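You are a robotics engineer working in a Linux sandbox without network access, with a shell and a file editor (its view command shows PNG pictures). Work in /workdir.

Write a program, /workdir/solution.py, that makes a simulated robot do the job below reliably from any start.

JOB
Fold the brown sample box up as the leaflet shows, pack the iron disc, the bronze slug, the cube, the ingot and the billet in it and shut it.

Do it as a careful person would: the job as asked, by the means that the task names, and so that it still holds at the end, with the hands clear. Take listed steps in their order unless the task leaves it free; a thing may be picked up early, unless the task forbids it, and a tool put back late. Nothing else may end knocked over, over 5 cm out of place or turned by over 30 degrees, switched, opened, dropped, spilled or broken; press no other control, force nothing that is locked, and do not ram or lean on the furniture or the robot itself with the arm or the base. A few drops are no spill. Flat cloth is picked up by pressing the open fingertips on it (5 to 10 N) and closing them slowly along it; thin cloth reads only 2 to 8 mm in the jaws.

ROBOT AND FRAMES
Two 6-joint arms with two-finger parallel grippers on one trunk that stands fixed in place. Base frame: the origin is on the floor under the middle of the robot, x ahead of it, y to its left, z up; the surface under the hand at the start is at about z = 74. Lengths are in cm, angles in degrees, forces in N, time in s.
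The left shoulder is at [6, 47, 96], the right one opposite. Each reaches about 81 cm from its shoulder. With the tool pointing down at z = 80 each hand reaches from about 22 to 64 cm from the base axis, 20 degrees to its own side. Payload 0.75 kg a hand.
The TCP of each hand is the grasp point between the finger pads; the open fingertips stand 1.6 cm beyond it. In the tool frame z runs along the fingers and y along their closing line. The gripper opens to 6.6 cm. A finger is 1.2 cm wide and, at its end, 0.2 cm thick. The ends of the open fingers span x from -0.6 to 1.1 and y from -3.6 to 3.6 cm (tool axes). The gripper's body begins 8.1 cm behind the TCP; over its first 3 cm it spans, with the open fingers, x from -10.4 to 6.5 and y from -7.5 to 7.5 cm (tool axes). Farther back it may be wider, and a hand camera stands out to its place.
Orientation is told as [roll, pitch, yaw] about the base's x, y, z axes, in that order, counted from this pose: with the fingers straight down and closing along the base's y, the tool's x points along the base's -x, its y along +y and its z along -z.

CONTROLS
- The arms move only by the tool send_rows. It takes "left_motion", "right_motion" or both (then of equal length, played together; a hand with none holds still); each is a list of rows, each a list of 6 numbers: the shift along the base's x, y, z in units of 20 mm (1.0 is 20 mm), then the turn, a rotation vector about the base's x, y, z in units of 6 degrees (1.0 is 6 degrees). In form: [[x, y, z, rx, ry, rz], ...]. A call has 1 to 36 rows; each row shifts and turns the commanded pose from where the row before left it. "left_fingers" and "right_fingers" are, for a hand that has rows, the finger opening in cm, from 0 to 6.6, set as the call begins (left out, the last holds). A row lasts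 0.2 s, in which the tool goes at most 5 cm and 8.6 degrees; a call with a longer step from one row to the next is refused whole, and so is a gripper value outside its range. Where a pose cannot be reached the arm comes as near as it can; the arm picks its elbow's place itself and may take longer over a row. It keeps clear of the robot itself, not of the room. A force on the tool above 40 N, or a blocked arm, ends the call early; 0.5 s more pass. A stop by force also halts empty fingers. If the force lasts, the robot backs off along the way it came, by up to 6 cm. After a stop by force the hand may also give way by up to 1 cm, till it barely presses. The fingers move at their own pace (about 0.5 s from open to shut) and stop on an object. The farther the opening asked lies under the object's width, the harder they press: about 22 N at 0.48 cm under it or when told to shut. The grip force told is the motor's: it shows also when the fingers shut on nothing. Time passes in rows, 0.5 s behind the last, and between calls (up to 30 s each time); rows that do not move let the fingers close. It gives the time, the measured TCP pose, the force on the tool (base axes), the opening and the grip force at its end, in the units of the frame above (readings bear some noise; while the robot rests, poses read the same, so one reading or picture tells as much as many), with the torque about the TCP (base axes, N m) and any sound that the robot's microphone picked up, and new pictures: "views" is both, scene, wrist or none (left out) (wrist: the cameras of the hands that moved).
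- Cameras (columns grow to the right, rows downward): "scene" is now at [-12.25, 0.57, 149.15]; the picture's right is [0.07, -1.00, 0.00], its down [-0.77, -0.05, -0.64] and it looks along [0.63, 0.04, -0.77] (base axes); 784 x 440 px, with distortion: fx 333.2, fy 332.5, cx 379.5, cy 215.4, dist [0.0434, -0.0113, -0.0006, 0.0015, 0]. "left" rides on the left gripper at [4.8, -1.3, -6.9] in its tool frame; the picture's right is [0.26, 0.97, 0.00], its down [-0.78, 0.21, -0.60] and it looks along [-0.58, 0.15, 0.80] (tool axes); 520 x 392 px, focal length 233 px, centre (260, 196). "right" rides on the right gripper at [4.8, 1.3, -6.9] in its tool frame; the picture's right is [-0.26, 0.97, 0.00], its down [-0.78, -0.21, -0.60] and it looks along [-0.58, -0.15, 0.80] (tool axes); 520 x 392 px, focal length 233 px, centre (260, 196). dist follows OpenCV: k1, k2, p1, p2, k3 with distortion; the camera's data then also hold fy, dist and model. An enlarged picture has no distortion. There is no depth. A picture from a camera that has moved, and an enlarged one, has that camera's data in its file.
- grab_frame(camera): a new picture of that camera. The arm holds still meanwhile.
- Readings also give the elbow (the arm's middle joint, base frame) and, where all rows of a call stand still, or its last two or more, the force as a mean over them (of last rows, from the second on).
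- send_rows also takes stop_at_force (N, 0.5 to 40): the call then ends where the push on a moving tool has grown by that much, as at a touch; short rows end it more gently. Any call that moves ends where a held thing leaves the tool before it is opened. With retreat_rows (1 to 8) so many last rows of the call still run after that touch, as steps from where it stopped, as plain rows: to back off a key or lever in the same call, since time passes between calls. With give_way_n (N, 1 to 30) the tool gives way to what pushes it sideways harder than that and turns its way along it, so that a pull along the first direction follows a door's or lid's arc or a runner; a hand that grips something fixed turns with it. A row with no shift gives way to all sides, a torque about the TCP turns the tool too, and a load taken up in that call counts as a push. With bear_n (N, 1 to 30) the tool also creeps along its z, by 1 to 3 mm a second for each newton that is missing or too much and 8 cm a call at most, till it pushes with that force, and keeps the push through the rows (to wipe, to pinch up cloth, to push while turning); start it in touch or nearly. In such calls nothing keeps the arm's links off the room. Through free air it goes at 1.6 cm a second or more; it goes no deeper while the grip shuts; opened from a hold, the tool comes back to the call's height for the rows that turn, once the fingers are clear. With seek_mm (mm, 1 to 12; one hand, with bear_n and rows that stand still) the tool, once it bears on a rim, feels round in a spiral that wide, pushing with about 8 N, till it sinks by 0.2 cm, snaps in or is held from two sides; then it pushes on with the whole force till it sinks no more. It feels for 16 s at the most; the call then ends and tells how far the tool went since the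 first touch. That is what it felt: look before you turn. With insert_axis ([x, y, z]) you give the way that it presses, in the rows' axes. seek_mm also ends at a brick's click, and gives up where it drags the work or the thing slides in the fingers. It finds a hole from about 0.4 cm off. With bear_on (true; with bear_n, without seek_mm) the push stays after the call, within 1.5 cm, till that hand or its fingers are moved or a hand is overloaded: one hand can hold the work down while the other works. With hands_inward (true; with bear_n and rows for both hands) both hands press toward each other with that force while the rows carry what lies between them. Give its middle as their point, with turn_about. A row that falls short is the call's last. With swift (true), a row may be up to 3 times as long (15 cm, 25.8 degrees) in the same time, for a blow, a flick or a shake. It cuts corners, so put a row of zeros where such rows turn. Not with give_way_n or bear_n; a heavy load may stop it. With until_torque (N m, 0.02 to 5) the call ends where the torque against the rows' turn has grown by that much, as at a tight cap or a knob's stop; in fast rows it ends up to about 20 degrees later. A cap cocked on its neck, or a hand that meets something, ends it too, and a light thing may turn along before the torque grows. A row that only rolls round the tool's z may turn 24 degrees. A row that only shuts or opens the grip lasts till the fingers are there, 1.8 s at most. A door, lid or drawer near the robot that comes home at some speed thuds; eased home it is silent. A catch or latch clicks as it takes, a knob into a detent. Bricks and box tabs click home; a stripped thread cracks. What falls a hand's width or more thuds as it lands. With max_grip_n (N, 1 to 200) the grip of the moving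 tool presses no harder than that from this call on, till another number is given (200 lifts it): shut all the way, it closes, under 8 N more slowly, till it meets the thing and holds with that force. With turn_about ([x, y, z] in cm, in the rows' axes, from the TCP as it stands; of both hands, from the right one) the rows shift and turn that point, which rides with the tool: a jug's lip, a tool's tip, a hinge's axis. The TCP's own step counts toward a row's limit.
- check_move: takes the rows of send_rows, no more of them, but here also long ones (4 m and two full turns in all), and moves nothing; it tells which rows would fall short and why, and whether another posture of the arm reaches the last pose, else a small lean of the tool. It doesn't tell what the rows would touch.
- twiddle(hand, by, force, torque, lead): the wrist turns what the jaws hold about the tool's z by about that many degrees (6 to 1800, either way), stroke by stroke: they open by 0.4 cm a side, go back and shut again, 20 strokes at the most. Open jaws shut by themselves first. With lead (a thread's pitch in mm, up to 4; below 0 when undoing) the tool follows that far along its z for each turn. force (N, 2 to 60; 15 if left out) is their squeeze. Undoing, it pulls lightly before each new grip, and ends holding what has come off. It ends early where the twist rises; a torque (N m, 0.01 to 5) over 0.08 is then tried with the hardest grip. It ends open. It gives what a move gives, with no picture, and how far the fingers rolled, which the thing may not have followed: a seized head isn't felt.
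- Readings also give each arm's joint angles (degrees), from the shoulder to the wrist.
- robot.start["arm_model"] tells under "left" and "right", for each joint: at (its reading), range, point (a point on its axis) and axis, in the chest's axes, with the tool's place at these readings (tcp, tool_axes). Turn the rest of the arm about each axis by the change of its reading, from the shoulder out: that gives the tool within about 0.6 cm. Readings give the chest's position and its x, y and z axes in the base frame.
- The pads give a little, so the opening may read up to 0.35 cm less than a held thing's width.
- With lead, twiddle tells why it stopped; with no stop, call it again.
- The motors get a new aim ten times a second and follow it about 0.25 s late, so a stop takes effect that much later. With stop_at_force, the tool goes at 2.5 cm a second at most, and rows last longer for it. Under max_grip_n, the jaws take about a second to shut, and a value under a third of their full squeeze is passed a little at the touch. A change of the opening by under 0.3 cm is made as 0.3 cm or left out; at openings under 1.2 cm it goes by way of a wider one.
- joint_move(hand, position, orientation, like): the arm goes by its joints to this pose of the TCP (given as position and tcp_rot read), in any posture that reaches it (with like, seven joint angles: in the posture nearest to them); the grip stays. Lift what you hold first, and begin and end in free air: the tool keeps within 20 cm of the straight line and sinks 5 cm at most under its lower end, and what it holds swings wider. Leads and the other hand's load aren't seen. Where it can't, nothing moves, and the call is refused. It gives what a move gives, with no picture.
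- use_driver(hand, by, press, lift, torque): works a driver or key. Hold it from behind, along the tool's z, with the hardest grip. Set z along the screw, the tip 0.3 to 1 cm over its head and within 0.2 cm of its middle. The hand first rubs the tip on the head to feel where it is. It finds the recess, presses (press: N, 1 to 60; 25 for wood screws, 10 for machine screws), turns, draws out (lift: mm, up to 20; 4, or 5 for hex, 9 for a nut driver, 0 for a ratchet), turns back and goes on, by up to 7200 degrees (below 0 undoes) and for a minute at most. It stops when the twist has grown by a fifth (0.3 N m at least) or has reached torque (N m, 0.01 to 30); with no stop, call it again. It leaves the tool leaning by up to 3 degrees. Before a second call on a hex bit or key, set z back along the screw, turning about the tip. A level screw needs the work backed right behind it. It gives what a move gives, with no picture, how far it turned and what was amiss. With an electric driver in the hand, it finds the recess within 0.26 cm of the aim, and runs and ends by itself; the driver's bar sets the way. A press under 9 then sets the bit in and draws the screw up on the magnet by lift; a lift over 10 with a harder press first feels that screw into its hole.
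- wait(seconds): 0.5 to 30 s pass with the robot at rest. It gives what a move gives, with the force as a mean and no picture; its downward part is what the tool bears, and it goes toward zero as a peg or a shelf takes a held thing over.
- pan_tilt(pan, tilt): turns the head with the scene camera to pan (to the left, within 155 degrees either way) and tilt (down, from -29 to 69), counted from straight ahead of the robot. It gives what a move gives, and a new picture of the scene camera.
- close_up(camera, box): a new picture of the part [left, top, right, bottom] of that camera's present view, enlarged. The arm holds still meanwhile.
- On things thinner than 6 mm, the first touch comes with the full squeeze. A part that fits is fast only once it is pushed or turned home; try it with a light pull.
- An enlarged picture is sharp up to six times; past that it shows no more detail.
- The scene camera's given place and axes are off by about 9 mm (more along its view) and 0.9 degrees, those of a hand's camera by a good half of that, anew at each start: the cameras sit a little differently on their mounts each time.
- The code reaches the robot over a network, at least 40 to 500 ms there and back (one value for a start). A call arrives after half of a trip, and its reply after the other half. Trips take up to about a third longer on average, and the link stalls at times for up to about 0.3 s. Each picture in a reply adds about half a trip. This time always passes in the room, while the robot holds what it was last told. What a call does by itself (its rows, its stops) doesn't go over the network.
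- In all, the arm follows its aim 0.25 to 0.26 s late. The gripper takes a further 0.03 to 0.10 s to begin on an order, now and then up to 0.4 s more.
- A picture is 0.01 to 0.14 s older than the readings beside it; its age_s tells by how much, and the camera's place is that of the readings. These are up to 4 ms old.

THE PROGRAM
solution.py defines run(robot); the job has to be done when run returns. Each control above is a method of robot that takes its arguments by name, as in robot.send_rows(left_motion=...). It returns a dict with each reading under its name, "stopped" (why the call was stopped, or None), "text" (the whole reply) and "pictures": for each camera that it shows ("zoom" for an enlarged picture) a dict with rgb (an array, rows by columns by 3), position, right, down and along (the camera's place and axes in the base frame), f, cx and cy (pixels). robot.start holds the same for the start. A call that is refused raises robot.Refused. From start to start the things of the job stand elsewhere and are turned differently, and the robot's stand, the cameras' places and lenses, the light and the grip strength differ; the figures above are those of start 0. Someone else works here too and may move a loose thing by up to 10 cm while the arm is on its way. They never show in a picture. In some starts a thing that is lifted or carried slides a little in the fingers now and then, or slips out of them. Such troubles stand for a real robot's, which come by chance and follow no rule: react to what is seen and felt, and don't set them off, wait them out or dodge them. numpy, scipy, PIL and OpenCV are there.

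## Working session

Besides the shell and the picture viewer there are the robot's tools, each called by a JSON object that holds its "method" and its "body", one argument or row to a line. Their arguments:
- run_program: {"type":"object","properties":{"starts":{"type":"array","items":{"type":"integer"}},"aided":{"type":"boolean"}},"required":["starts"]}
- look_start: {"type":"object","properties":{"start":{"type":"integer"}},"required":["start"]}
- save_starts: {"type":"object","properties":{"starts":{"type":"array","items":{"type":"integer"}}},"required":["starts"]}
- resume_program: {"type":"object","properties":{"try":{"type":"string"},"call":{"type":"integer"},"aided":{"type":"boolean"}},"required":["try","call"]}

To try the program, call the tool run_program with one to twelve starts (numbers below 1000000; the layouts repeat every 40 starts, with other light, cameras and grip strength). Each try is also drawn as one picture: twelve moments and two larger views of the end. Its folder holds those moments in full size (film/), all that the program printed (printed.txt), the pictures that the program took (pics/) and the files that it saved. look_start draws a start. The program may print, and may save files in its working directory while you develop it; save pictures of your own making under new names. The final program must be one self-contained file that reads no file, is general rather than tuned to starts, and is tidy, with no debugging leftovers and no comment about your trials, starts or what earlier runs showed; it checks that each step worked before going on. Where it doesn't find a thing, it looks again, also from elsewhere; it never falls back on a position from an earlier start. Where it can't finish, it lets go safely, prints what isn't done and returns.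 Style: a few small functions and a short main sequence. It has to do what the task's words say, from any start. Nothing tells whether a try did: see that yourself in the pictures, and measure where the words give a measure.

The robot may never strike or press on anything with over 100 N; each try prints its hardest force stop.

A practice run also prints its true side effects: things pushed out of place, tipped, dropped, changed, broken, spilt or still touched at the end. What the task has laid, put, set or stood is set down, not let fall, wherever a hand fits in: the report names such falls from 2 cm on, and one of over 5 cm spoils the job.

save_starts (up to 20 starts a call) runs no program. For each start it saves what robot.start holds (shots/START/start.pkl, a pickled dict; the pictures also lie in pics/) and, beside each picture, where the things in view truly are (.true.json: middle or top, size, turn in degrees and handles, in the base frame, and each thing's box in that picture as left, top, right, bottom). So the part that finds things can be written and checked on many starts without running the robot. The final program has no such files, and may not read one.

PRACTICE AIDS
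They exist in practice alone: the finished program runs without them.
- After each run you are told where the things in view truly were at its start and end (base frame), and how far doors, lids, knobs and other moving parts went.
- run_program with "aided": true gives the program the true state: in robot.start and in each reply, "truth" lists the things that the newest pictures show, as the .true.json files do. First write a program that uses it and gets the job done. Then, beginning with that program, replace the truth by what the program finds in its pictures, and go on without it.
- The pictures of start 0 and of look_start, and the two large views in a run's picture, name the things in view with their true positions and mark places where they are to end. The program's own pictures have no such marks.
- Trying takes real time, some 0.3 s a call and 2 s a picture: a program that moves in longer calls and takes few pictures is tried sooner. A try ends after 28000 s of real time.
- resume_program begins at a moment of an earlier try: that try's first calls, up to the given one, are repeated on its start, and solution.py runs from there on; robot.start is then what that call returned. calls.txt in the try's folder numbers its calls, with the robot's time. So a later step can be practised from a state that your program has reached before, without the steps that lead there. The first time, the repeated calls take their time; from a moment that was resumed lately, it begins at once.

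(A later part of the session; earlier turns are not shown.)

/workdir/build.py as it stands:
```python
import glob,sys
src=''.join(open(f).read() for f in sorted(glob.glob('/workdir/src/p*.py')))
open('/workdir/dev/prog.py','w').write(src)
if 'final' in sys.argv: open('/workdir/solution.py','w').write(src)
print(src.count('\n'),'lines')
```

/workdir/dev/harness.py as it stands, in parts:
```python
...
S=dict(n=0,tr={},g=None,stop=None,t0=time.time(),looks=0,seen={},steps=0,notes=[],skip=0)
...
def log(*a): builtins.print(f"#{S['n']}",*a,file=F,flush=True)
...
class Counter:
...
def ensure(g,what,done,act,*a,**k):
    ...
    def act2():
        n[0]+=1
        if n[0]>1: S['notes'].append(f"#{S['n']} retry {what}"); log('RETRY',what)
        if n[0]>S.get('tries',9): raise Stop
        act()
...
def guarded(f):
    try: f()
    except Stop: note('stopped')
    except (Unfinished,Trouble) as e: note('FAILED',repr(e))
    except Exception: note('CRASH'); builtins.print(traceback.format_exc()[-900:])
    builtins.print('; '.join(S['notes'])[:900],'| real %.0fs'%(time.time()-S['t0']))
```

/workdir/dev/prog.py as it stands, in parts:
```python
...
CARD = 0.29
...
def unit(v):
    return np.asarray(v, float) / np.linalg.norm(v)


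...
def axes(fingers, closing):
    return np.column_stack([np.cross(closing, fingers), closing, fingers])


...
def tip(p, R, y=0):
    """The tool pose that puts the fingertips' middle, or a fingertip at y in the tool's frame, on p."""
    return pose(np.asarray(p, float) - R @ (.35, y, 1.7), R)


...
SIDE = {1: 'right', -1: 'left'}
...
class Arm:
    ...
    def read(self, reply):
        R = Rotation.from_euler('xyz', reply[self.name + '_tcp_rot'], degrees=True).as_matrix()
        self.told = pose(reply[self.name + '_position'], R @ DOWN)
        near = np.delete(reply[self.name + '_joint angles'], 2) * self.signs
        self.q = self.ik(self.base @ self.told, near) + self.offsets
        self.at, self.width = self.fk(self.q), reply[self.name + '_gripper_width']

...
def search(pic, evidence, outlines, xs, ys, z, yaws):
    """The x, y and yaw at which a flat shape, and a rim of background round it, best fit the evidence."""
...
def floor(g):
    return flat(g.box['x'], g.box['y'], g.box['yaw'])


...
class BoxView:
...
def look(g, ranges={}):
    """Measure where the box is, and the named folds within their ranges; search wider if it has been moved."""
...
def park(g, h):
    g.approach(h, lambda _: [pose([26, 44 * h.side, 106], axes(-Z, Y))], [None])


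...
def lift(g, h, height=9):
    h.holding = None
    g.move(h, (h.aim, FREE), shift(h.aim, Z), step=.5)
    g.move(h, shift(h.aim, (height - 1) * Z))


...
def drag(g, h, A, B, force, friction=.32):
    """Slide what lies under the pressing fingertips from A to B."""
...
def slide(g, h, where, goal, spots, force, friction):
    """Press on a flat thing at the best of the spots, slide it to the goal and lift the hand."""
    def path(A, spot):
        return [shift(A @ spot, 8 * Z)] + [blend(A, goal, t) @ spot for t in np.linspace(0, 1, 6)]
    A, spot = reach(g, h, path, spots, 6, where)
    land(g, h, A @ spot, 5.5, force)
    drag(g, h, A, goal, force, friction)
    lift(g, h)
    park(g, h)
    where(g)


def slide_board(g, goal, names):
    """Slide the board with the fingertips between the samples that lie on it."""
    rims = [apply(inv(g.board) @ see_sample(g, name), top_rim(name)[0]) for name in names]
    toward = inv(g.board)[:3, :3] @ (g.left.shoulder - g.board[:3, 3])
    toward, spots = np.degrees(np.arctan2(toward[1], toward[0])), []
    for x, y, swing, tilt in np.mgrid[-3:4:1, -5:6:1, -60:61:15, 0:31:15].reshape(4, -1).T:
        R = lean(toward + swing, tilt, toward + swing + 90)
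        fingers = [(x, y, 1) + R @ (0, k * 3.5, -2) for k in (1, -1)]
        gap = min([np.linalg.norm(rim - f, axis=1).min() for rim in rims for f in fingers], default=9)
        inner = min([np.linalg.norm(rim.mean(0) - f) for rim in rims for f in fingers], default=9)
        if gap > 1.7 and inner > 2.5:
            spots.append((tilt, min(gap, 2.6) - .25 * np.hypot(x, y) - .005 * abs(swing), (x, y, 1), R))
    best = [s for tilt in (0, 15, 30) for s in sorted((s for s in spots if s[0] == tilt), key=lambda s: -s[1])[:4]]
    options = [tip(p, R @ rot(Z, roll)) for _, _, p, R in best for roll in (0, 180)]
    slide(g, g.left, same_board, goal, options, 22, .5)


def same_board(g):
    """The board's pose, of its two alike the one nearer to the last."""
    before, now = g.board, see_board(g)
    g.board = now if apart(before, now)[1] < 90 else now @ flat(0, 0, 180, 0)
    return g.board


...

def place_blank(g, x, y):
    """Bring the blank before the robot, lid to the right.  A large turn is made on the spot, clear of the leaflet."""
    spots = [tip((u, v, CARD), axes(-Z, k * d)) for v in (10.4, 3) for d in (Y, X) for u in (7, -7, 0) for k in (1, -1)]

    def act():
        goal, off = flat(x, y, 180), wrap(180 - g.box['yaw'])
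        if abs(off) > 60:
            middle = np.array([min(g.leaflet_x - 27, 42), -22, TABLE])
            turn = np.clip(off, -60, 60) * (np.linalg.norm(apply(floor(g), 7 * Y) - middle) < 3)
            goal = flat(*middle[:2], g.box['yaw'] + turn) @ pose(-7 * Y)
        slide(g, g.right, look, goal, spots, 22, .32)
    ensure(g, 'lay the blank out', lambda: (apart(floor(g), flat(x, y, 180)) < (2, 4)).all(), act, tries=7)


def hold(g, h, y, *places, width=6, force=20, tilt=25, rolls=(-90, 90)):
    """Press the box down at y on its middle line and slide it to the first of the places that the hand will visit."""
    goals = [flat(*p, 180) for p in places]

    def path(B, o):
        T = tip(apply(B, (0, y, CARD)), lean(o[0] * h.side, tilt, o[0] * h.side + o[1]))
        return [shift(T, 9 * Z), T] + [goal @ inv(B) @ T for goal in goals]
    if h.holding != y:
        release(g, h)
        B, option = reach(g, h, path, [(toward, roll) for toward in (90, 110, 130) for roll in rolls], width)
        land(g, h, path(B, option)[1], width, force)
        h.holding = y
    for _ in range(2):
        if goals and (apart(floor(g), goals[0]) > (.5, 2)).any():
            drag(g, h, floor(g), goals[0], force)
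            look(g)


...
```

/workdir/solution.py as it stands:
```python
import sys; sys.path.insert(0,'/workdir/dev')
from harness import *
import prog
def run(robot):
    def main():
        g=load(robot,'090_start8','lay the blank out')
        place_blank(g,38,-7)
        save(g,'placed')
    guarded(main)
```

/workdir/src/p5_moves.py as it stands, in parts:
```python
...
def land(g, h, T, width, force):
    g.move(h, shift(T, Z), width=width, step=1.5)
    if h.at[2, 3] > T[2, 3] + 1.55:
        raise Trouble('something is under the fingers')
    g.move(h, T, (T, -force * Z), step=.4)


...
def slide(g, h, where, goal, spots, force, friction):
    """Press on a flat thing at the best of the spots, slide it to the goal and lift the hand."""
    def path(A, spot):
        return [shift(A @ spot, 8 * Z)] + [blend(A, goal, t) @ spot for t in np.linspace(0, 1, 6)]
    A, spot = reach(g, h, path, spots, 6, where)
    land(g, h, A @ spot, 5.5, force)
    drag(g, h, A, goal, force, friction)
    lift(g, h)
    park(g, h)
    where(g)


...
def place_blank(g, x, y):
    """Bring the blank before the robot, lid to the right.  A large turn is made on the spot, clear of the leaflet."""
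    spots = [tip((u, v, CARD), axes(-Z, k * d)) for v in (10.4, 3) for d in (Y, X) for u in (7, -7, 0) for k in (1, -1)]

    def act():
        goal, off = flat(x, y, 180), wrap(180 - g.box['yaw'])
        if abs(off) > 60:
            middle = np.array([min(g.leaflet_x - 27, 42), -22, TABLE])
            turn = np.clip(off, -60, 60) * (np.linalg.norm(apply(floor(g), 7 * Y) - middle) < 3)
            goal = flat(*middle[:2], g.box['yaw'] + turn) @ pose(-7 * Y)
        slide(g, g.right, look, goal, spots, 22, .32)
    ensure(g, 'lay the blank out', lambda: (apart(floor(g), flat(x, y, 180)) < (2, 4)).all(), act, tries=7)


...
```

```bash
cd /workdir; grep -n "def " dev/ops3.py dev/ops2.py dev/ops.py | cut -c1-140; sed -n '/^def hold/,/^def [a-z_]*side/p' dev/ops3.py | head -40; grep -l "10.4" runs/*/solution.py | tail -5
```

```text
dev/ops3.py:8:def bend(name,deg):
dev/ops3.py:11:def frame(g,name,**k):
dev/ops3.py:14:def allang(g): return g.ang(*HINGES)
dev/ops3.py:15:def show(g,tag,h=None,at=((0,-8,0),(0,16,3))):
dev/ops3.py:19:def lift(g,h,dz=9):
dev/ops3.py:22:def park(g,h): g.travel(h,h.solve([pose([26,h.side*42,104],axes(-Z,Y))])[1])
dev/ops3.py:23:def land(g,h,T,w,P):
dev/ops3.py:25:def drag(g,h,A,B,P,mu=.32):
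dev/ops3.py:29:def slide(g,h,A,B,spots,P,mu,w):
dev/ops3.py:32:def hold(g,h,p,w=6,P=20,via=(),tilt=25,rolls=(-90,90)):
dev/ops3.py:38:def ear_pinch(g,h,s,top=45):
dev/ops3.py:40:    def P(k,x,z,roll): return B@tip((s*x,9.7,z),rot(-s*Y,roll)@axes(-Z,k*s*X),k*w/2)
dev/ops3.py:50:def place(g,x,y): slide(g,g.R,g.look(),flat(x,y,180),[tip([x,10.4,.29],axes(-Z,k*Y)) for k in (1,-1) for x in (7,-7)],12,.32,
dev/ops3.py:51:def trim(g,h,T,**kw):
dev/ops3.py:59:def rock(g,h,end,deg):
dev/ops3.py:67:def brace(g,h,s,y=5,tilt=28):
dev/ops3.py:69:    def P(k,z): return B@tip((s*8.6,y,z),rot(X,tilt*h.side)@axes(-Z,k*X))
dev/ops3.py:72:def sweep(g,h,s):
dev/ops3.py:74:    def P(k,u,z): return B@tip((s*(9.15+u),y,z),rot(X,14*h.side)@rot(s*Y,tilt)@axes(-Z,k*s*X),k*3.3)
dev/ops3.py:79:def fold_ear(g,h,s,end,top=132,start=-35):
dev/ops3.py:81:    def P(o,a,r=4.2):
dev/ops3.py:89:def roll_over(g,h):
dev/ops3.py:91:    def P(k,u,z,t,w=0): return B@tip((0,-8.16-u,z),rot(X,t)@axes(-Z,-k*Y),-k*w/2)
dev/ops3.py:97:def grip(g,h,w,n=3,**kw): g.move(h,*[h.aim]*n,w=w,**kw)
dev/ops3.py:98:def raise_lid(g,h,rest=60):
dev/ops3.py:100:    def P(k,a,s=28.5,pitch=0): return B@bend('back wall',a)@tip((0,s,CARD/2),rot(X,pitch)@axes(-Y,k*Z))
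dev/ops3.py:105:def wing(g,h,s,top=105):
dev/ops3.py:107:    def P(k,a,y=23.2): return F@bend(name,a)@tip((s*11,y,CARD/2),rot(Z,-s*10)@axes(-Y,k*Z))
dev/ops3.py:112:def hem(g,h,s):
dev/ops3.py:114:    def P(k,u,t,y=23,n=-.5): return F@tip((s*(8.8+u),y,n),rot(Y,s*t)@axes(-Y,k*Z),-k*w/2)
dev/ops3.py:120:def flap(g,h,top=132,start=0):
dev/ops3.py:122:    def P(k,a,y=28.4): return F@bend('back wall',-12*min(a,90)/90*(a>start))@bend('lid flap',a)@tip((0,y,CARD/2),axes(-Y,k*Z
dev/ops3.py:127:def hem_flap(g,h):
dev/ops3.py:129:    def Q(k,u,t,n=-.5): return F@tip((0,27.9+u,n),rot(X,-t*.6)@axes(-Y,k*Z),-k*w/2)
dev/ops3.py:137:def pack(g,h,name):
dev/ops3.py:140:    def P(o,z): return tip((*t['centre'][:2],z),axes(-Z,rot(Z,o[0])@X))
dev/ops3.py:141:    def Q(o,z): return B@tip((*SLOTS[name],z),axes(-Z,o[1]*X))
dev/ops3.py:145:def shut(g,h,w=6,ua=-6.1,be=63):
dev/ops3.py:147:    def P(k,a,u,b,n=-.05):
dev/ops3.py:155:def shove(g,h,dy):
dev/ops3.py:157:    def P(k,y,z): return B@tip((0,y,z),rot(X,35)@axes(-Z,k*X))
dev/ops2.py:8:def bend(name,deg):
dev/ops2.py:11:def frame(g,name,**k):
dev/ops2.py:14:def allang(g): return g.ang(*HINGES)
dev/ops2.py:15:def show(g,tag,h=None,at=((0,-8,0),(0,16,3))):
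dev/ops2.py:19:def lift(g,h,dz=9):
dev/ops2.py:22:def park(g,h): g.travel(h,h.solve([pose([26,h.side*42,104],axes(-Z,Y))])[1])
dev/ops2.py:23:def land(g,h,T,w,P):
dev/ops2.py:25:def drag(g,h,A,B,P,mu=.32):
dev/ops2.py:29:def slide(g,h,A,B,spots,P,mu,w):
dev/ops2.py:32:def hold(g,h,p,w=6,P=20,via=(),tilt=25):
dev/ops2.py:38:def ear_pinch(g,h,s,top=45):
dev/ops2.py:40:    def P(k,x,z,roll): return B@tip((s*x,9.7,z),rot(-s*Y,roll)@axes(-Z,k*s*X),k*w/2)
dev/ops2.py:50:def place(g,x,y): slide(g,g.R,g.look(),flat(x,y,180),[tip([x,10.4,.29],axes(-Z,k*Y)) for k in (1,-1) for x in (7,-7)],12,.32,
dev/ops2.py:51:def fold_ear(g,h,s,end,top=150):
dev/ops2.py:53:    def P(o,a,r=4.2,u=2.6):
dev/ops2.py:61:def sweep(g,h,s):
dev/ops2.py:63:    def P(k,u,z): return B@tip((s*(9.15+u),-4.5,z),rot(X,14)@rot(s*Y,tilt)@axes(-Z,k*s*X),k*3.3)
dev/ops2.py:68:def trim(g,h,T,**kw):
dev/ops2.py:76:def rock(g,h,end,deg):
dev/ops2.py:78:    def P(o,z): return B@tip((9.15,-3*end,z),rot(X,o[1]*end)@axes(-Z,o[0]*X))
dev/ops2.py:85:def roll_over(g,h):
dev/ops2.py:87:    def P(k,u,z,t): return B@tip((0,-8.16-u,z),rot(X,t)@axes(-Z,-k*Y))
dev/ops2.py:94:def brace(g,h,s,y=5,tilt=28):
dev/ops2.py:96:    def P(k,z): return B@tip((s*8.6,y,z),rot(X,tilt*h.side)@axes(-Z,k*X))
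dev/ops2.py:99:def sweep(g,h,s,y=-4.5,low=1.7):
dev/ops2.py:101:    def P(k,u,z): return B@tip((s*(9.15+u),y,z),rot(X,14*h.side)@rot(s*Y,tilt)@axes(-Z,k*s*X),k*3.3)
dev/ops2.py:106:def fold_ear(g,h,s,end,top=150):
dev/ops2.py:108:    def P(o,a,r=4.0,u=2.2):
dev/ops2.py:116:def sweep(g,h,s,low=1.7,test=False):
dev/ops2.py:118:    def P(k,u,z): return B@tip((s*(9.15+u),y,z),rot(X,14*h.side)@rot(s*Y,tilt)@axes(-Z,k*s*X),k*3.3)
dev/ops2.py:125:def sweep(g,h,s):
dev/ops2.py:127:    def P(k,u,z): return B@tip((s*(9.15+u),y,z),rot(X,14*h.side)@rot(s*Y,tilt)@axes(-Z,k*s*X),k*3.3)
dev/ops2.py:132:def fold_ear(g,h,s,end,top=128):
dev/ops2.py:134:    def P(o,a,r=4.2,u=2.4):
dev/ops2.py:142:def roll_over(g,h):
dev/ops2.py:144:    def P(k,u,z,t,w=0): return B@tip((0,-8.16-u,z),rot(X,t)@axes(-Z,-k*Y),-k*w/2)
dev/ops2.py:154:def fold_ear(g,h,s,end,top=132):
dev/ops2.py:156:    def P(o,a,r=4.2):
dev/ops2.py:165:def roll_over(g,h):
dev/ops2.py:167:    def P(k,u,z,t,w=0): return B@tip((0,-8.16-u,z),rot(X,t)@axes(-Z,-k*Y),-k*w/2)
dev/ops2.py:175:def roll_over(g,h):
dev/ops2.py:177:    def P(k,u,z,t,w=0): return B@tip((0,-8.16-u,z),rot(X,t)@axes(-Z,-k*Y),-k*w/2)
dev/ops.py:2:def apply(T,p): return T[:3,:3]@np.asarray(p,float)+T[:3,3]
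dev/ops.py:3:def flat(x,y,yaw,z=74): return pose([x,y,z],rot(Z,yaw))
dev/ops.py:4:def lift(g,h,dz=8,**kw): g.go(h,shift(h.aim,dz*Z),**kw)
dev/ops.py:5:def park(g,h):
dev/ops.py:7:def slide(g,h,A,B,spots,P,mu,w):
dev/ops.py:16:def look(g,*p,size=35): g.zoom(apply(g.boxT(),p or (0,0,0)),size); return g.boxT()
dev/ops.py:17:def ear_pinch(g,h,s,top=45):
dev/ops.py:19:    def P(o,x,z,roll,w):
dev/ops.py:21:    def inner(t):
dev/ops.py:31:def lean(az,tilt,close):
dev/ops.py:34:def reach(g,h,path):
dev/ops.py:36:def hold(g,h,p,R,w=4,P=12):
dev/ops.py:38:def release(g,h,dz=9):
dev/ops.py:40:def through(g,h,poses,step=.6,**kw):
dev/ops.py:44:def snap(g,size=45,p=(0,0,2)): look(g,*p,size=size)
dev/ops.py:45:def forced(g,h,steps,w=None,**kw):
def hold(g,h,p,w=6,P=20,via=(),tilt=25,rolls=(-90,90)):
    B=g.look(*p); p=apply(B,p)
    make=lambda o:tip(p,lean(o[0]*h.side,tilt,o[0]*h.side+o[1]))
    T=make(g.pick(h,lambda o:[shift(make(o),9*Z),make(o)]+[V@inv(B)@make(o) for V in via],[(a,c) for a in (90,110,130) for c in rolls]))
    land(g,h,T,w,P)
    if via: drag(g,h,B,via[0],P)
def ear_pinch(g,h,s,top=45):
    B=g.look(); name=SIDES[s]+' side'; w=3.97
    def P(k,x,z,roll): return B@tip((s*x,9.7,z),rot(-s*Y,roll)@axes(-Z,k*s*X),k*w/2)
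    k=g.pick(h,lambda k:[P(k,14.1,8,-8),P(k,14.1,0,-8),P(k,12.5,0,0),shift(B@bend(name,top)@inv(B)@P(k,13.4,0,0),-s*B[:3,0])],[s,-s])
    at=lambda:apply(inv(B)@h.T,TIP+[0,k*h.w/2,0])*[s,1,1]
    g.move(h,P(k,14.1,2.5,-8),w=5); g.move(h,P(k,14.1,1.5,-8),w=w); g.move(h,P(k,14.1,-.2,-8),P(k,12.4,-.2,-8),step=.35)
    x,_,z=at(); g.move(h,(P(k,x-.3,-.1,1),-8*Z),step=.3); print('seat',h.w,round(at()[2]-z,2))
    g.move(h,*[h.aim]*3,(P(k,x,-.1,.5),-5*Z),w=0); print('grip',h.w,h.grip)
    D=pose(B[:3,0]*s*(at()[0]-13.38))@B; T=pose(np.r_[h.T[:2,3],h.aim[2,3]],h.aim[:3,:3]); arc=lambda a:D@bend(name,a)@inv(D)@T
    g.move(h,*[arc(a) for a in np.linspace(3,top,14)]); show(g,'top',h,[(0,0,0)])
    g.move(h,*[(arc(a),0*Z) for a in np.linspace(top-4,top-22,5)])
    g.move(h,h.aim,w=4.6); g.move(h,shift(h.aim,-3*h.aim[:3,2]),step=.7); lift(g,h,5)
def place(g,x,y): slide(g,g.R,g.look(),flat(x,y,180),[tip([x,10.4,.29],axes(-Z,k*Y)) for k in (1,-1) for x in (7,-7)],12,.32,6.2)
def trim(g,h,T,**kw):
    """go to T and make up for what the readings show is missing; returns the offset used"""
    g.move(h,T,**kw); e=np.zeros(3)
    for i in range(2):
        d=(T-h.T)[:3,3]
        if np.linalg.norm(d)<.07: break
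        e+=d; g.move(h,shift(T,e))
    return e
def rock(g,h,end,deg):
    name='front wall' if end<0 else 'back wall'; hold(g,h.other,(0,10.3*end,CARD),w=0,P=18,tilt=32,rolls=(0,180)); B=g.look()
    arc=lambda k,a,z=1.8:B@tip(apply(bend(name,-a),(9.15,-2.5*end,z)),rot(X,(28-a)*end)@axes(-Z,k*X))
    k=g.pick(h,lambda k:[arc(k,0,9)]+[arc(k,a) for a in np.linspace(0,deg,5)],(1,-1))
    g.move(h,arc(k,0,5.5),w=5.6); g.move(h,arc(k,0),step=1); g.move(h,*[h.aim]*4,w=0); show(g,'clamp',h)
    g.move(h,*[arc(k,a) for a in np.linspace(0,deg,12)]); g.robot.wait(seconds=4); show(g,'rocked',h)
    g.move(h,*[arc(k,a) for a in np.linspace(deg,20,5)]); lift(g,h.other)
    g.move(h,*[arc(k,a) for a in np.linspace(20,0,5)]); g.move(h,*[h.aim]*2,w=5.6); lift(g,h,8)
def brace(g,h,s,y=5,tilt=28):
    B=g.look()
    def P(k,z): return B@tip((s*8.6,y,z),rot(X,tilt*h.side)@axes(-Z,k*X))
    k=g.pick(h,lambda k:[P(k,9),P(k,CARD)],[1,-1]); g.move(h,P(k,6),w=6.6); land(g,h,P(k,CARD),6.6,18)
    g.move(h,*[shift(h.aim,-s*1.2*B[:3,0])]*4,w=0,max_grip_n=7,step=.3)
runs/035_start0/solution.py
runs/045_start0/solution.py
runs/050_start0/solution.py
runs/051_start0/solution.py
runs/052_start0/solution.py
```

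```bash
cd /workdir; python3 - <<'E'
s=open('src/p5_moves.py').read()
s=s.replace("""    spots = [tip((u, v, CARD), axes(-Z, k * d)) for v in (10.4, 3) for d in (Y, X) for u in (7, -7, 0) for k in (1, -1)]
""","""    spots = [tip((11.45 * s, 10.4 * end, CARD), axes(-Z, k * unit((-2.9 * s, 4.4 * end, 0))))
             for end in (1, -1) for s in SIDE for k in (1, -1)]
""").replace("land(g, h, A @ spot, 5.5, force)","land(g, h, A @ spot, 5, force)")
open('src/p5_moves.py','w').write(s)
E
python3 build.py
```

```text
1335 lines
```

{"method": "resume_program", "body": {
  "try": "090_start8",
  "call": 87,
  "aided": true
}}

```text
start 8: the program ran to its end; ended at 183 s after 58 calls; force stops 0; side effects: samples tray was pushed out of place; picture: runs/092_start8/film.png
truly, at the start (base frame, cm): brown sample box middle [37.6, -32.4, 74.1], turned 17.0 degrees; iron disc middle [51.7, 9.2, 75.9], turned -113.0 degrees; brown sample box inside top [37.6, -32.2, 74.3], turned 17.0 degrees; bronze slug middle [49.1, 17.8, 75.9], turned -106.0 degrees; cube middle [43.5, 10.7, 76.0], turned -99.0 degrees; ingot middle [40.8, 19.4, 75.9], turned -92.0 degrees; billet middle [35.2, 12.3, 75.9], turned -85.0 degrees; brown sample box right side middle [48.5, -28.9, 74.1], turned to 0.0 degrees (shut 90.0, open 0.0); round robin board middle [44.1, 14.7, 74.5], turned -101.0 degrees; brown sample box right back ear middle [45.4, -19.1, 74.1], turned to 0.0 degrees (shut 90.0, open 0.0); brown sample box back wall middle [34.5, -22.4, 74.1], turned to -0.0 degrees (shut 90.0, open 0.0); brown sample box right front ear middle [51.7, -39.1, 74.1], turned to -0.0 degrees (shut 90.0, open 0.0); brown sample box front wall middle [40.8, -42.3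, 74.1], turned to -0.0 degrees (shut 90.0, open 0.0); brown sample box lid flap middle [28.7, -3.9, 74.1], turned to 0.0 degrees (shut 90.0, open 0.0); brown sample box wall top middle [41.5, -44.8, 74.1], turned to -0.0 degrees (shut 90.0, open 0.0); brown sample box right lid wing middle [41.4, -9.6, 74.1], turned to 0.0 degrees (shut 90.0, open 0.0)
truly, at the end (base frame, cm): brown sample box middle [37.7, -6.8, 74.2], turned 179.0 degrees; iron disc middle [51.6, 23.2, 75.9], turned -111.0 degrees; brown sample box inside top [37.7, -7.0, 74.3], turned 179.0 degrees; bronze slug middle [48.7, 31.7, 75.9], turned -104.0 degrees; cube middle [43.3, 24.5, 76.0], turned -97.0 degrees; ingot middle [40.4, 33.0, 75.9], turned -90.0 degrees; billet middle [35.0, 25.7, 75.9], turned -83.0 degrees; brown sample box lid flap middle [37.3, -36.6, 74.1], turned to 0.0 degrees (shut 90.0, open 0.0); brown sample box right lid wing middle [27.0, -27.3, 74.2], turned to 0.0 degrees (shut 90.0, open 0.0); brown sample box lid middle [37.5, -27.2, 74.2], turned to 0.0 degrees (shut 90.0, open 0.0); round robin board middle [43.8, 28.4, 74.5], turned -99.0 degrees; brown sample box right back ear middle [26.2, -17.1, 74.2], turned to 0.0 degrees (shut 90.0, open 0.0); brown sample box left lid wing middle [47.9, -27.6, 74.2], turned to 0.0 degrees (shut 90.0, open 0.0); brown sample box back wall middle [37.6, -17.3, 74.2], turned to -0.0 degrees (shut 90.0, open 0.0)
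truly, parts that move: brown sample box right side turns from 90 (shut) to 0 (open) degrees: 0 at the start, 0 to 0 on the way, 0 at the end; brown sample box right back ear turns from 90 (shut) to 0 (open) degrees: 0 at the start, 0 to 0 on the way, 0 at the end; brown sample box back wall turns from 90 (shut) to 0 (open) degrees: -0 at the start, -0 to -0 on the way, -0 at the end; brown sample box right front ear turns from 90 (shut) to 0 (open) degrees: -0 at the start, -0.1 to -0 on the way, 0 at the end; brown sample box front wall turns from 90 (shut) to 0 (open) degrees: -0 at the start, -0 to 0.1 on the way, 0 at the end; brown sample box lid flap turns from 90 (shut) to 0 (open) degrees: 0 at the start, 0 to 0 on the way, 0 at the end; brown sample box wall top turns from 90 (shut) to 0 (open) degrees: -0 at the start, -0.1 to -0 on the way, -0.1 at the end; brown sample box right lid wing turns from 90 (shut) to 0 (open) degrees: 0 at the start, 0 to 0 on the way, 0 at the end
#98 retry lay the blank out; #110 retry lay the blank out; #122 retry lay the blank out; #134 retry lay the blank out | real 126s
```

```bash
cd /workdir; d=$(ls -d runs/* | tail -1); echo $d; grep "look\|margins\|drag" $d/log.txt | cut -c1-150 | awk '!/look/ || !(n++%3)'
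```

```text
runs/092_start8
#88 look 37.6 -32.4 17.1 d[-0.   -0.03  0.15] mis 0.0 0.3s
#89   margins r [ 20.   3. -29. -29.  20.  13. -27. -21.] [ 35.  34.  82.   0.  63. -15.]
#93     send r drag e [-0.2 -0.2 -0.1] F [10. -4. 23.] w 5.13 at [ 40.5 -15.3  75.9]
#94     send r drag e [ 0.  -0.  -0.1] F [ 6.  3. 20.] w 5.12 at [ 40.5 -15.3  75.9]
#99 look 33.3 -29.3 18.8 d[ 0.01 -0.04 -0.21] mis 0.0 0.2s
#100   margins r [ -3.   1. -29. -99.  -5.  16. -21. -15.] [15. 26. 98.  1. 56. 29.]
#104     send r drag e [-0.2 -0.2 -0.1] F [ -3. -10.  20.] w 5.09 at [ 49.8 -14.1  75.9]
#105     send r drag e [ 0.  -0.  -0.1] F [ 7.  4. 22.] w 5.08 at [ 49.8 -14.1  75.8]
#110 look 38.1 -24.1 76.8 d[ 0.15 -0.13 -0.15] mis 3.0 0.3s
#112   margins r [-29. -29. -14. -22.   3.  15.  16.  19.] [ 14.  22. 105.   1.  54. -96.]
#116     send r drag e [-0.2 -0.2 -0.1] F [ -2. -10.  19.] w 5.1 at [ 50.2 -17.3  75.9]
#117     send r drag e [-0.  -0.  -0.1] F [ 3. -0. 20.] w 5.05 at [ 50.2 -17.3  75.9]
#121 look 33.5 -19.1 103.0 d[ -2.13  -1.69 -26.03] mis 156.0 0.2s
#124   margins r [-29. -29.  20.  20.  -4. -11. -99. -99.] [ 27.   9. 125.   1.  46. -69.]
#125 look 35.8 -17.5 128.6 d[ 0.18 -0.08 -0.39] mis 1.1 0.3s
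#128     send r drag e [-0.1 -0.4 -0.1] F [-7. -9. 20.] w 4.93 at [ 49.1 -17.6  75.8]
#129     send r drag e [ 0.   0.  -0.2] F [ 8.  6. 21.] w 4.93 at [ 49.1 -17.5  75.8]
#135 look 38.4 -8.1 171.6 d[ 0.03 -0.24 -0.42] mis 0.4 0.3s
#136   margins r [-13. -11.  20.  20.  -4. -11. -99. -99.] [  33.   37.   78.    0.   65. -105.]
#140     send r drag e [-0.4 -0.  -0.1] F [ -7. -10.  23.] w 5.12 at [ 48.7 -17.2  75.9]
#141     send r drag e [-0.   0.  -0.1] F [ 8.  4. 22.] w 5.0 at [ 48.7 -17.2  75.9]
```

```bash
cd /workdir; python3 - <<'E'
s=open('src/p5_moves.py').read()
s=s.replace("""    lift(g, h)
    park(g, h)
    where(g)
""","""    lift(g, h)
    park(g, h)
""")
s=s.replace("""    slide(g, g.left, same_board, goal, options, 22, .5)
""","""    slide(g, g.left, same_board, goal, options, 22, .5)
    g.board = goal
    same_board(g)
""")
s=s.replace("""        slide(g, g.right, look, goal, spots, 22, .32)
""","""        slide(g, g.right, look, goal, spots, 22, .32)
        arrived(g, goal)
""")
s=s.replace("""            drag(g, h, floor(g), goals[0], force)
            look(g)
""","""            drag(g, h, floor(g), goals[0], force)
            arrived(g, goals[0])
""")
s=s.replace("""def place_blank(""","""def arrived(g, B):
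    g.box.update(x=B[0, 3], y=B[1, 3], yaw=np.degrees(np.arctan2(B[1, 0], B[0, 0])))
    look(g)


def place_blank(""")
open('src/p5_moves.py','w').write(s)
E
python3 build.py
cat > solution.py <<'E'
import sys; sys.path.insert(0,'/workdir/dev')
from harness import *
import prog
def run(robot):
    S['tries']=3
    guarded(lambda: prog.run(Counter(robot)))
E
sed -i "s/        if n\[0\]>S.get('tries',9): raise Stop/        if n[0]>S.get('tries',9) and 'blank' not in what: raise Stop/" dev/harness.py
cat > dev/lg.py <<'E'
"""lg.py run start [from [to]] [-a]: the log without plain moves (-a: with)"""
import sys,glob,re
a=[x for x in sys.argv[1:] if x[0]!='-']; d=glob.glob(f'/workdir/runs/{int(a[0]):03d}_start{a[1]}')[0]
lo=int(a[2]) if len(a)>2 else 0; hi=int(a[3]) if len(a)>3 else 99999
for l in open(d+'/log.txt'):
    m=re.match(r'#(\d+) (.*)',l)
    if not m or not lo<=int(m[1])<=hi: continue
    t=m[2]
    if '-a' not in sys.argv and (t.startswith('    ') or t.startswith('  marg')): continue
    if '-a' in sys.argv and (' travel ' in t or ' lift ' in t): continue
    if '-s' in sys.argv and t.startswith(('look','sample','board')) and '/' not in t and not re.search(r'mis (\d\d|[5-9])',t): continue
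    print(m[1],re.sub(r'\[ ','[',re.sub(r' +',' ',re.sub(r' \d+\.\ds$','',t.strip())))[:150].replace('send ',''))
E
```

```text
1342 lines
```

{"method": "run_program", "body": {
  "starts": [0,3,6,18],
  "aided": true
}}

```text
start 0: the program ran to its end; ended at 152 s after 116 calls; force stops 0; side effects: samples tray was pushed out of place; picture: runs/093_start0/film.png
truly, at the start (base frame, cm): brown sample box middle [40.3, -19.9, 74.1], turned -179.0 degrees; iron disc middle [47.8, 10.4, 75.9], turned -101.0 degrees; brown sample box inside top [40.3, -20.1, 74.3], turned -179.0 degrees; bronze slug middle [43.4, 18.3, 75.9], turned -94.0 degrees; cube middle [39.4, 10.2, 76.0], turned -87.0 degrees; ingot middle [35.0, 18.1, 75.9], turned -80.0 degrees; billet middle [31.0, 10.0, 75.9], turned -73.0 degrees; round robin board middle [39.2, 14.2, 74.5], turned -89.0 degrees; brown sample box inner wall middle [40.1, -4.4, 74.1], turned to 0.0 degrees (shut 90.0, open 0.0); brown sample box right side middle [28.9, -20.1, 74.1], turned to 0.0 degrees (shut 90.0, open 0.0); brown sample box right front ear middle [28.7, -9.4, 74.1], turned to -0.0 degrees (shut 90.0, open 0.0); brown sample box wall top middle [40.1, -6.9, 74.1], turned to -0.0 degrees (shut 90.0, open 0.0); brown sample box front wall middle [40.1, -9.5, 74.1], turned to -0.0 degrees (shut 90.0, open 0.0); brown sample box right back ear middle [29.0, -30.5, 74.1], turned to 0.0 degrees (shut 90.0, open 0.0); brown sample box back wall middle [40.4, -30.4, 74.1], turned to -0.0 degrees (shut 90.0, open 0.0); brown sample box left side middle [51.7, -19.8, 74.1], turned to 0.0 degrees (shut 90.0, open 0.0)
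truly, at the end (base frame, cm): brown sample box middle [36.4, -8.3, 74.2], turned -179.0 degrees; iron disc middle [50.1, 22.6, 75.9], turned -100.0 degrees; brown sample box inside top [36.4, -8.4, 74.3], turned -179.0 degrees; bronze slug middle [45.5, 30.4, 75.9], turned -93.0 degrees; cube middle [41.7, 22.2, 76.0], turned -86.0 degrees; ingot middle [37.2, 30.1, 75.9], turned -79.0 degrees; billet middle [33.3, 21.9, 75.9], turned -72.0 degrees; brown sample box left back ear middle [47.8, -18.5, 74.9], turned to -0.7 degrees (shut 90.0, open 0.0); brown sample box left side middle [47.6, -8.1, 74.9], turned to 20.3 degrees (shut 90.0, open 0.0); brown sample box back wall middle [36.5, -18.7, 74.2], turned to -0.2 degrees (shut 90.0, open 0.0); brown sample box left lid wing middle [47.0, -28.8, 74.2], turned to 0.1 degrees (shut 90.0, open 0.0); brown sample box lid middle [36.6, -28.6, 74.1], turned to 0.1 degrees (shut 90.0, open 0.0); brown sample box left front ear middle [47.5, 2.5, 74.9], turned to 0.0 degrees (shut 90.0, open 0.0); brown sample box right back ear middle [25.1, -18.8, 74.2], turned to 0.0 degrees (shut 90.0, open 0.0); brown sample box front wall middle [36.2, 2.2, 74.2], turned to 0.1 degrees (shut 90.0, open 0.0); brown sample box lid flap middle [36.7, -38.0, 74.1], turned to -0.0 degrees (shut 90.0, open 0.0)
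truly, parts that move: brown sample box inner wall turns from 90 (shut) to 0 (open) degrees: 0 at the start, 0 to 0 on the way, 0 at the end; brown sample box right side turns from 90 (shut) to 0 (open) degrees: 0 at the start, 0 to 0 on the way, 0 at the end; brown sample box right front ear turns from 90 (shut) to 0 (open) degrees: -0 at the start, -0 to -0 on the way, -0 at the end; brown sample box wall top turns from 90 (shut) to 0 (open) degrees: -0 at the start, -0 to -0 on the way, -0 at the end; brown sample box front wall turns from 90 (shut) to 0 (open) degrees: -0 at the start, -0 to 0.1 on the way, 0.1 at the end; brown sample box right back ear turns from 90 (shut) to 0 (open) degrees: 0 at the start, 0 to 0 on the way, 0 at the end; brown sample box back wall turns from 90 (shut) to 0 (open) degrees: -0 at the start, -0.3 to -0 on the way, -0.2 at the end; brown sample box left side turns from 90 (shut) to 0 (open) degrees: 0 at the start, -0.1 to 42.9 on the way, 20.3 at the end
py", line 1213, in <lambda>
    ensure(g, what, lambda: g.box[name] >= least, lambda: act(g, *arguments))
                                                          ~~~^^^^^^^^^^^^^^^
  File "/workdir/dev/prog.py", line 986, in crease_side
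    look(g, g.changing)
    ~~~~^^^^^^^^^^^^^^^
  File "/workdir/dev/prog.py", line 603, in look
    box = view.fit(g.box, ranges, spread)
  File "/workdir/dev/harness.py", line 50, in fit
    if n in S['fresh'] and (n in ranges or abs(b[n]-T[n]['now'])>5 and abs(T[n]['now']-S['seen'].get(n,0))>2): o+=' %s %.0f/%.0f%s'%(short(n),b[n],T[n]['now'],'!'*(abs(b[n]-T[n]['now'])>6)); S['seen'][n]=T[n]['now']
                                                                                                                                                               ~~~^^~~~~~~~~~~~~~~~~~~~~~~~~
TypeError: can't multiply sequence by non-int of type 'numpy.bool'

#89 retry lay the blank out; #116 CRASH | real 168s

start 3: the program ran to its end; ended at 146 s after 115 calls; force stops 0; side effects: samples tray was pushed out of place; picture: runs/093_start3/film.png
truly, at the start (base frame, cm): brown sample box middle [32.6, -16.5, 74.1], turned -147.0 degrees; iron disc middle [35.2, 9.7, 75.9], turned -151.0 degrees; brown sample box inside top [32.7, -16.6, 74.3], turned -147.0 degrees; bronze slug middle [38.4, 18.1, 75.9], turned -144.0 degrees; cube middle [29.7, 16.0, 76.0], turned -137.0 degrees; ingot middle [32.9, 24.4, 75.9], turned -130.0 degrees; billet middle [24.1, 22.3, 75.9], turned -123.0 degrees; brown sample box front wall middle [26.9, -7.7, 74.1], turned to -0.0 degrees (shut 90.0, open 0.0); brown sample box wall top middle [25.5, -5.5, 74.1], turned to -0.0 degrees (shut 90.0, open 0.0); brown sample box inner wall middle [24.2, -3.4, 74.1], turned to 0.0 degrees (shut 90.0, open 0.0); brown sample box left front ear middle [36.4, -1.3, 74.1], turned to -0.0 degrees (shut 90.0, open 0.0); round robin board middle [32.6, 18.7, 74.5],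 turned -139.0 degrees; brown sample box left side middle [42.2, -10.3, 74.1], turned to 0.0 degrees (shut 90.0, open 0.0); brown sample box right front ear middle [17.2, -13.6, 74.1], turned to -0.0 degrees (shut 90.0, open 0.0); brown sample box right side middle [23.0, -22.6, 74.1], turned to 0.0 degrees (shut 90.0, open 0.0); brown sample box back wall middle [38.2, -25.2, 74.1], turned to -0.0 degrees (shut 90.0, open 0.0)
truly, at the end (base frame, cm): brown sample box middle [37.2, -7.5, 74.2], turned -178.0 degrees; iron disc middle [44.7, 24.1, 75.9], turned -146.0 degrees; brown sample box inside top [37.2, -7.6, 74.3], turned -178.0 degrees; bronze slug middle [47.2, 32.8, 75.9], turned -139.0 degrees; cube middle [38.7, 29.9, 76.0], turned -132.0 degrees; ingot middle [41.1, 38.6, 75.9], turned -125.0 degrees; billet middle [32.6, 35.7, 75.9], turned -118.0 degrees; brown sample box left back ear middle [48.7, -17.5, 75.0], turned to 0.3 degrees (shut 90.0, open 0.0); brown sample box front wall middle [36.9, 3.0, 74.2], turned to 0.2 degrees (shut 90.0, open 0.0); brown sample box left side middle [48.4, -7.2, 75.0], turned to 20.6 degrees (shut 90.0, open 0.0); brown sample box wall top middle [36.8, 5.5, 74.2], turned to -0.0 degrees (shut 90.0, open 0.0); brown sample box back wall middle [37.5, -17.9, 74.2], turned to -0.4 degrees (shut 90.0, open 0.0); brown sample box inner wall middle [36.7, 8.1, 74.2], turned to -0.0 degrees (shut 90.0, open 0.0); brown sample box left lid wing middle [48.1, -27.8, 74.2], turned to 0.0 degrees (shut 90.0, open 0.0); brown sample box left front ear middle [48.1, 3.5, 74.9], turned to 0.0 degrees (shut 90.0, open 0.0); brown sample box right front ear middle [25.5, 2.9, 74.2], turned to 0.2 degrees (shut 90.0, open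 0.0)
truly, parts that move: brown sample box front wall turns from 90 (shut) to 0 (open) degrees: -0 at the start, -0 to 0.2 on the way, 0.2 at the end; brown sample box wall top turns from 90 (shut) to 0 (open) degrees: -0 at the start, -0 to -0 on the way, -0 at the end; brown sample box inner wall turns from 90 (shut) to 0 (open) degrees: 0 at the start, 0 to 0 on the way, -0 at the end; brown sample box left front ear turns from 90 (shut) to 0 (open) degrees: -0 at the start, -0 to -0 on the way, 0 at the end; brown sample box left side turns from 90 (shut) to 0 (open) degrees: 0 at the start, -0.5 to 43.5 on the way, 20.6 at the end; brown sample box right front ear turns from 90 (shut) to 0 (open) degrees: -0 at the start, -0 to 0.2 on the way, 0.2 at the end; brown sample box right side turns from 90 (shut) to 0 (open) degrees: 0 at the start, 0 to 0.1 on the way, 0.1 at the end; brown sample box back wall turns from 90 (shut) to 0 (open) degrees: -0 at the start, -0.6 to -0 on the way, -0.4 at the end
py", line 1213, in <lambda>
    ensure(g, what, lambda: g.box[name] >= least, lambda: act(g, *arguments))
                                                          ~~~^^^^^^^^^^^^^^^
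  File "/workdir/dev/prog.py", line 986, in crease_side
    look(g, g.changing)
    ~~~~^^^^^^^^^^^^^^^
  File "/workdir/dev/prog.py", line 603, in look
    box = view.fit(g.box, ranges, spread)
  File "/workdir/dev/harness.py", line 50, in fit
    if n in S['fresh'] and (n in ranges or abs(b[n]-T[n]['now'])>5 and abs(T[n]['now']-S['seen'].get(n,0))>2): o+=' %s %.0f/%.0f%s'%(short(n),b[n],T[n]['now'],'!'*(abs(b[n]-T[n]['now'])>6)); S['seen'][n]=T[n]['now']
                                                                                                                                                               ~~~^^~~~~~~~~~~~~~~~~~~~~~~~~
TypeError: can't multiply sequence by non-int of type 'numpy.bool'

#115 CRASH | real 169s

start 6: the program ran to its end; ended at 143 s after 116 calls; force stops 0; side effects: samples tray was pushed out of place; picture: runs/093_start6/film.png
truly, at the start (base frame, cm): brown sample box middle [45.3, -25.9, 74.1], turned 130.0 degrees; iron disc middle [56.1, 12.7, 75.9], turned -25.0 degrees; brown sample box inside top [45.1, -26.0, 74.3], turned 130.0 degrees; bronze slug middle [47.3, 10.4, 75.9], turned -18.0 degrees; cube middle [54.1, 4.5, 76.0], turned -11.0 degrees; ingot middle [45.4, 2.2, 75.9], turned -4.0 degrees; billet middle [52.2, -3.7, 75.9], turned 3.0 degrees; brown sample box right back ear middle [30.0, -23.7, 74.1], turned to 0.0 degrees (shut 90.0, open 0.0); brown sample box right side middle [38.0, -17.1, 74.1], turned to 0.0 degrees (shut 90.0, open 0.0); brown sample box back wall middle [37.2, -32.5, 74.1], turned to -0.0 degrees (shut 90.0, open 0.0); brown sample box right lid wing middle [22.7, -31.0, 74.1], turned to 0.0 degrees (shut 90.0, open 0.0); round robin board middle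 [50.2, 5.3, 74.5], turned -13.0 degrees; brown sample box lid middle [29.6, -38.8, 74.1], turned to 0.0 degrees (shut 90.0, open 0.0); brown sample box right front ear middle [46.2, -10.3, 74.1], turned to -0.0 degrees (shut 90.0, open 0.0); brown sample box front wall middle [53.3, -19.2, 74.1], turned to -0.0 degrees (shut 90.0, open 0.0); brown sample box left back ear middle [44.5, -41.3, 74.1], turned to 0.0 degrees (shut 90.0, open 0.0)
truly, at the end (base frame, cm): brown sample box middle [36.0, -7.8, 74.2], turned 178.0 degrees; iron disc middle [50.5, 38.5, 75.9], turned -24.0 degrees; brown sample box inside top [36.0, -8.0, 74.3], turned 178.0 degrees; bronze slug middle [41.8, 36.1, 75.9], turned -17.0 degrees; cube middle [48.7, 30.3, 76.0], turned -10.0 degrees; ingot middle [40.0, 27.9, 75.9], turned -3.0 degrees; billet middle [47.0, 22.1, 75.9], turned 4.0 degrees; brown sample box left back ear middle [46.9, -18.5, 75.0], turned to 0.4 degrees (shut 90.0, open 0.0); brown sample box left side middle [47.3, -8.1, 74.9], turned to 20.1 degrees (shut 90.0, open 0.0); brown sample box back wall middle [35.7, -18.2, 74.2], turned to -0.3 degrees (shut 90.0, open 0.0); brown sample box left lid wing middle [45.8, -28.7, 74.2], turned to 0.0 degrees (shut 90.0, open 0.0); brown sample box lid middle [35.4, -28.1, 74.1], turned to 0.2 degrees (shut 90.0, open 0.0); brown sample box left front ear middle [47.6, 2.5, 74.9], turned to 0.0 degrees (shut 90.0, open 0.0); brown sample box right back ear middle [24.3, -17.8, 74.2], turned to 0.1 degrees (shut 90.0, open 0.0); brown sample box front wall middle [36.3, 2.6, 74.2], turned to 0.1 degrees (shut 90.0, open 0.0); brown sample box lid flap middle [35.1, -37.6, 74.2], turned to 0.0 degrees (shut 90.0, open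 0.0)
truly, parts that move: brown sample box right back ear turns from 90 (shut) to 0 (open) degrees: 0 at the start, 0 to 0.1 on the way, 0.1 at the end; brown sample box right side turns from 90 (shut) to 0 (open) degrees: 0 at the start, 0 to 0 on the way, 0 at the end; brown sample box back wall turns from 90 (shut) to 0 (open) degrees: -0 at the start, -0.4 to -0 on the way, -0.3 at the end; brown sample box right lid wing turns from 90 (shut) to 0 (open) degrees: 0 at the start, 0 to 0 on the way, 0 at the end; brown sample box lid turns from 90 (shut) to 0 (open) degrees: 0 at the start, 0 to 0.3 on the way, 0.2 at the end; brown sample box right front ear turns from 90 (shut) to 0 (open) degrees: -0 at the start, -0 to -0 on the way, -0 at the end; brown sample box front wall turns from 90 (shut) to 0 (open) degrees: -0 at the start, -0 to 0.1 on the way, 0.1 at the end; brown sample box left back ear turns from 90 (shut) to 0 (open) degrees: 0 at the start, -3.4 to 0.4 on the way, 0.4 at the end
py", line 1213, in <lambda>
    ensure(g, what, lambda: g.box[name] >= least, lambda: act(g, *arguments))
                                                          ~~~^^^^^^^^^^^^^^^
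  File "/workdir/dev/prog.py", line 986, in crease_side
    look(g, g.changing)
    ~~~~^^^^^^^^^^^^^^^
  File "/workdir/dev/prog.py", line 603, in look
    box = view.fit(g.box, ranges, spread)
  File "/workdir/dev/harness.py", line 50, in fit
    if n in S['fresh'] and (n in ranges or abs(b[n]-T[n]['now'])>5 and abs(T[n]['now']-S['seen'].get(n,0))>2): o+=' %s %.0f/%.0f%s'%(short(n),b[n],T[n]['now'],'!'*(abs(b[n]-T[n]['now'])>6)); S['seen'][n]=T[n]['now']
                                                                                                                                                               ~~~^^~~~~~~~~~~~~~~~~~~~~~~~~
TypeError: can't multiply sequence by non-int of type 'numpy.bool'

#89 retry lay the blank out; #116 CRASH | real 168s

start 18: the program ran to its end; ended at 208 s after 116 calls; force stops 0; side effects: samples tray was pushed out of place; picture: runs/093_start18/film.png
truly, at the start (base frame, cm): brown sample box middle [35.9, -24.2, 74.1], turned 161.0 degrees; iron disc middle [32.8, 13.0, 75.9], turned 74.0 degrees; brown sample box inside top [35.9, -24.4, 74.3], turned 161.0 degrees; bronze slug middle [36.5, 4.7, 75.9], turned 81.0 degrees; cube middle [41.2, 12.4, 76.0], turned 88.0 degrees; ingot middle [44.9, 4.2, 75.9], turned 95.0 degrees; billet middle [49.6, 11.9, 75.9], turned 102.0 degrees; brown sample box right side middle [25.1, -20.6, 74.1], turned to 0.0 degrees (shut 90.0, open 0.0); brown sample box right front ear middle [28.5, -10.4, 74.1], turned to -0.0 degrees (shut 90.0, open 0.0); brown sample box front wall middle [39.2, -14.3, 74.1], turned to -0.0 degrees (shut 90.0, open 0.0); brown sample box wall top middle [40.1, -11.9, 74.1], turned to -0.0 degrees (shut 90.0, open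 0.0); brown sample box inner wall middle [40.9, -9.5, 74.1], turned to 0.0 degrees (shut 90.0, open 0.0); round robin board middle [41.0, 8.4, 74.5], turned 86.0 degrees; brown sample box right back ear middle [21.8, -30.4, 74.1], turned to 0.0 degrees (shut 90.0, open 0.0); brown sample box back wall middle [32.6, -34.1, 74.1], turned to -0.0 degrees (shut 90.0, open 0.0); brown sample box left side middle [46.7, -27.8, 74.1], turned to 0.0 degrees (shut 90.0, open 0.0)
truly, at the end (base frame, cm): brown sample box middle [36.3, -8.0, 74.2], turned -179.0 degrees; iron disc middle [33.1, 31.5, 75.9], turned 75.0 degrees; brown sample box inside top [36.3, -8.2, 74.3], turned -179.0 degrees; bronze slug middle [36.8, 23.3, 75.9], turned 82.0 degrees; cube middle [41.5, 31.0, 76.0], turned 89.0 degrees; ingot middle [45.2, 22.8, 75.9], turned 96.0 degrees; billet middle [49.8, 30.6, 75.9], turned 103.0 degrees; brown sample box left back ear middle [47.8, -18.2, 74.9], turned to -0.5 degrees (shut 90.0, open 0.0); brown sample box left side middle [47.6, -7.8, 75.0], turned to 21.1 degrees (shut 90.0, open 0.0); brown sample box back wall middle [36.5, -18.4, 74.2], turned to -0.1 degrees (shut 90.0, open 0.0); brown sample box left lid wing middle [47.1, -28.4, 74.2], turned to 0.0 degrees (shut 90.0, open 0.0); brown sample box lid middle [36.7, -28.3, 74.1], turned to 0.1 degrees (shut 90.0, open 0.0); brown sample box left front ear middle [47.3, 2.9, 75.0], turned to 0.0 degrees (shut 90.0, open 0.0); sample box leaflet middle [70.3, -19.0, 87.3], turned -105.0 degrees; brown sample box right back ear middle [25.1, -18.6, 74.2], turned to 0.1 degrees (shut 90.0, open 0.0); brown sample box front wall middle [36.1, 2.4, 74.2], turned to 0.1 degrees (shut 90.0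, open 0.0)
truly, parts that move: brown sample box right side turns from 90 (shut) to 0 (open) degrees: 0 at the start, 0 to 0 on the way, 0 at the end; brown sample box right front ear turns from 90 (shut) to 0 (open) degrees: -0 at the start, -0 to -0 on the way, -0 at the end; brown sample box front wall turns from 90 (shut) to 0 (open) degrees: -0 at the start, -0 to 0.1 on the way, 0.1 at the end; brown sample box wall top turns from 90 (shut) to 0 (open) degrees: -0 at the start, -0 to -0 on the way, -0 at the end; brown sample box inner wall turns from 90 (shut) to 0 (open) degrees: 0 at the start, 0 to 0 on the way, 0 at the end; brown sample box right back ear turns from 90 (shut) to 0 (open) degrees: 0 at the start, 0 to 0.1 on the way, 0.1 at the end; brown sample box back wall turns from 90 (shut) to 0 (open) degrees: -0 at the start, -0.4 to -0 on the way, -0.1 at the end; brown sample box left side turns from 90 (shut) to 0 (open) degrees: 0 at the start, -0.6 to 43.2 on the way, 21.1 at the end
py", line 1213, in <lambda>
    ensure(g, what, lambda: g.box[name] >= least, lambda: act(g, *arguments))
                                                          ~~~^^^^^^^^^^^^^^^
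  File "/workdir/dev/prog.py", line 986, in crease_side
    look(g, g.changing)
    ~~~~^^^^^^^^^^^^^^^
  File "/workdir/dev/prog.py", line 603, in look
    box = view.fit(g.box, ranges, spread)
  File "/workdir/dev/harness.py", line 50, in fit
    if n in S['fresh'] and (n in ranges or abs(b[n]-T[n]['now'])>5 and abs(T[n]['now']-S['seen'].get(n,0))>2): o+=' %s %.0f/%.0f%s'%(short(n),b[n],T[n]['now'],'!'*(abs(b[n]-T[n]['now'])>6)); S['seen'][n]=T[n]['now']
                                                                                                                                                               ~~~^^~~~~~~~~~~~~~~~~~~~~~~~~
TypeError: can't multiply sequence by non-int of type 'numpy.bool'

#89 retry lay the blank out; #116 CRASH | real 204s
```

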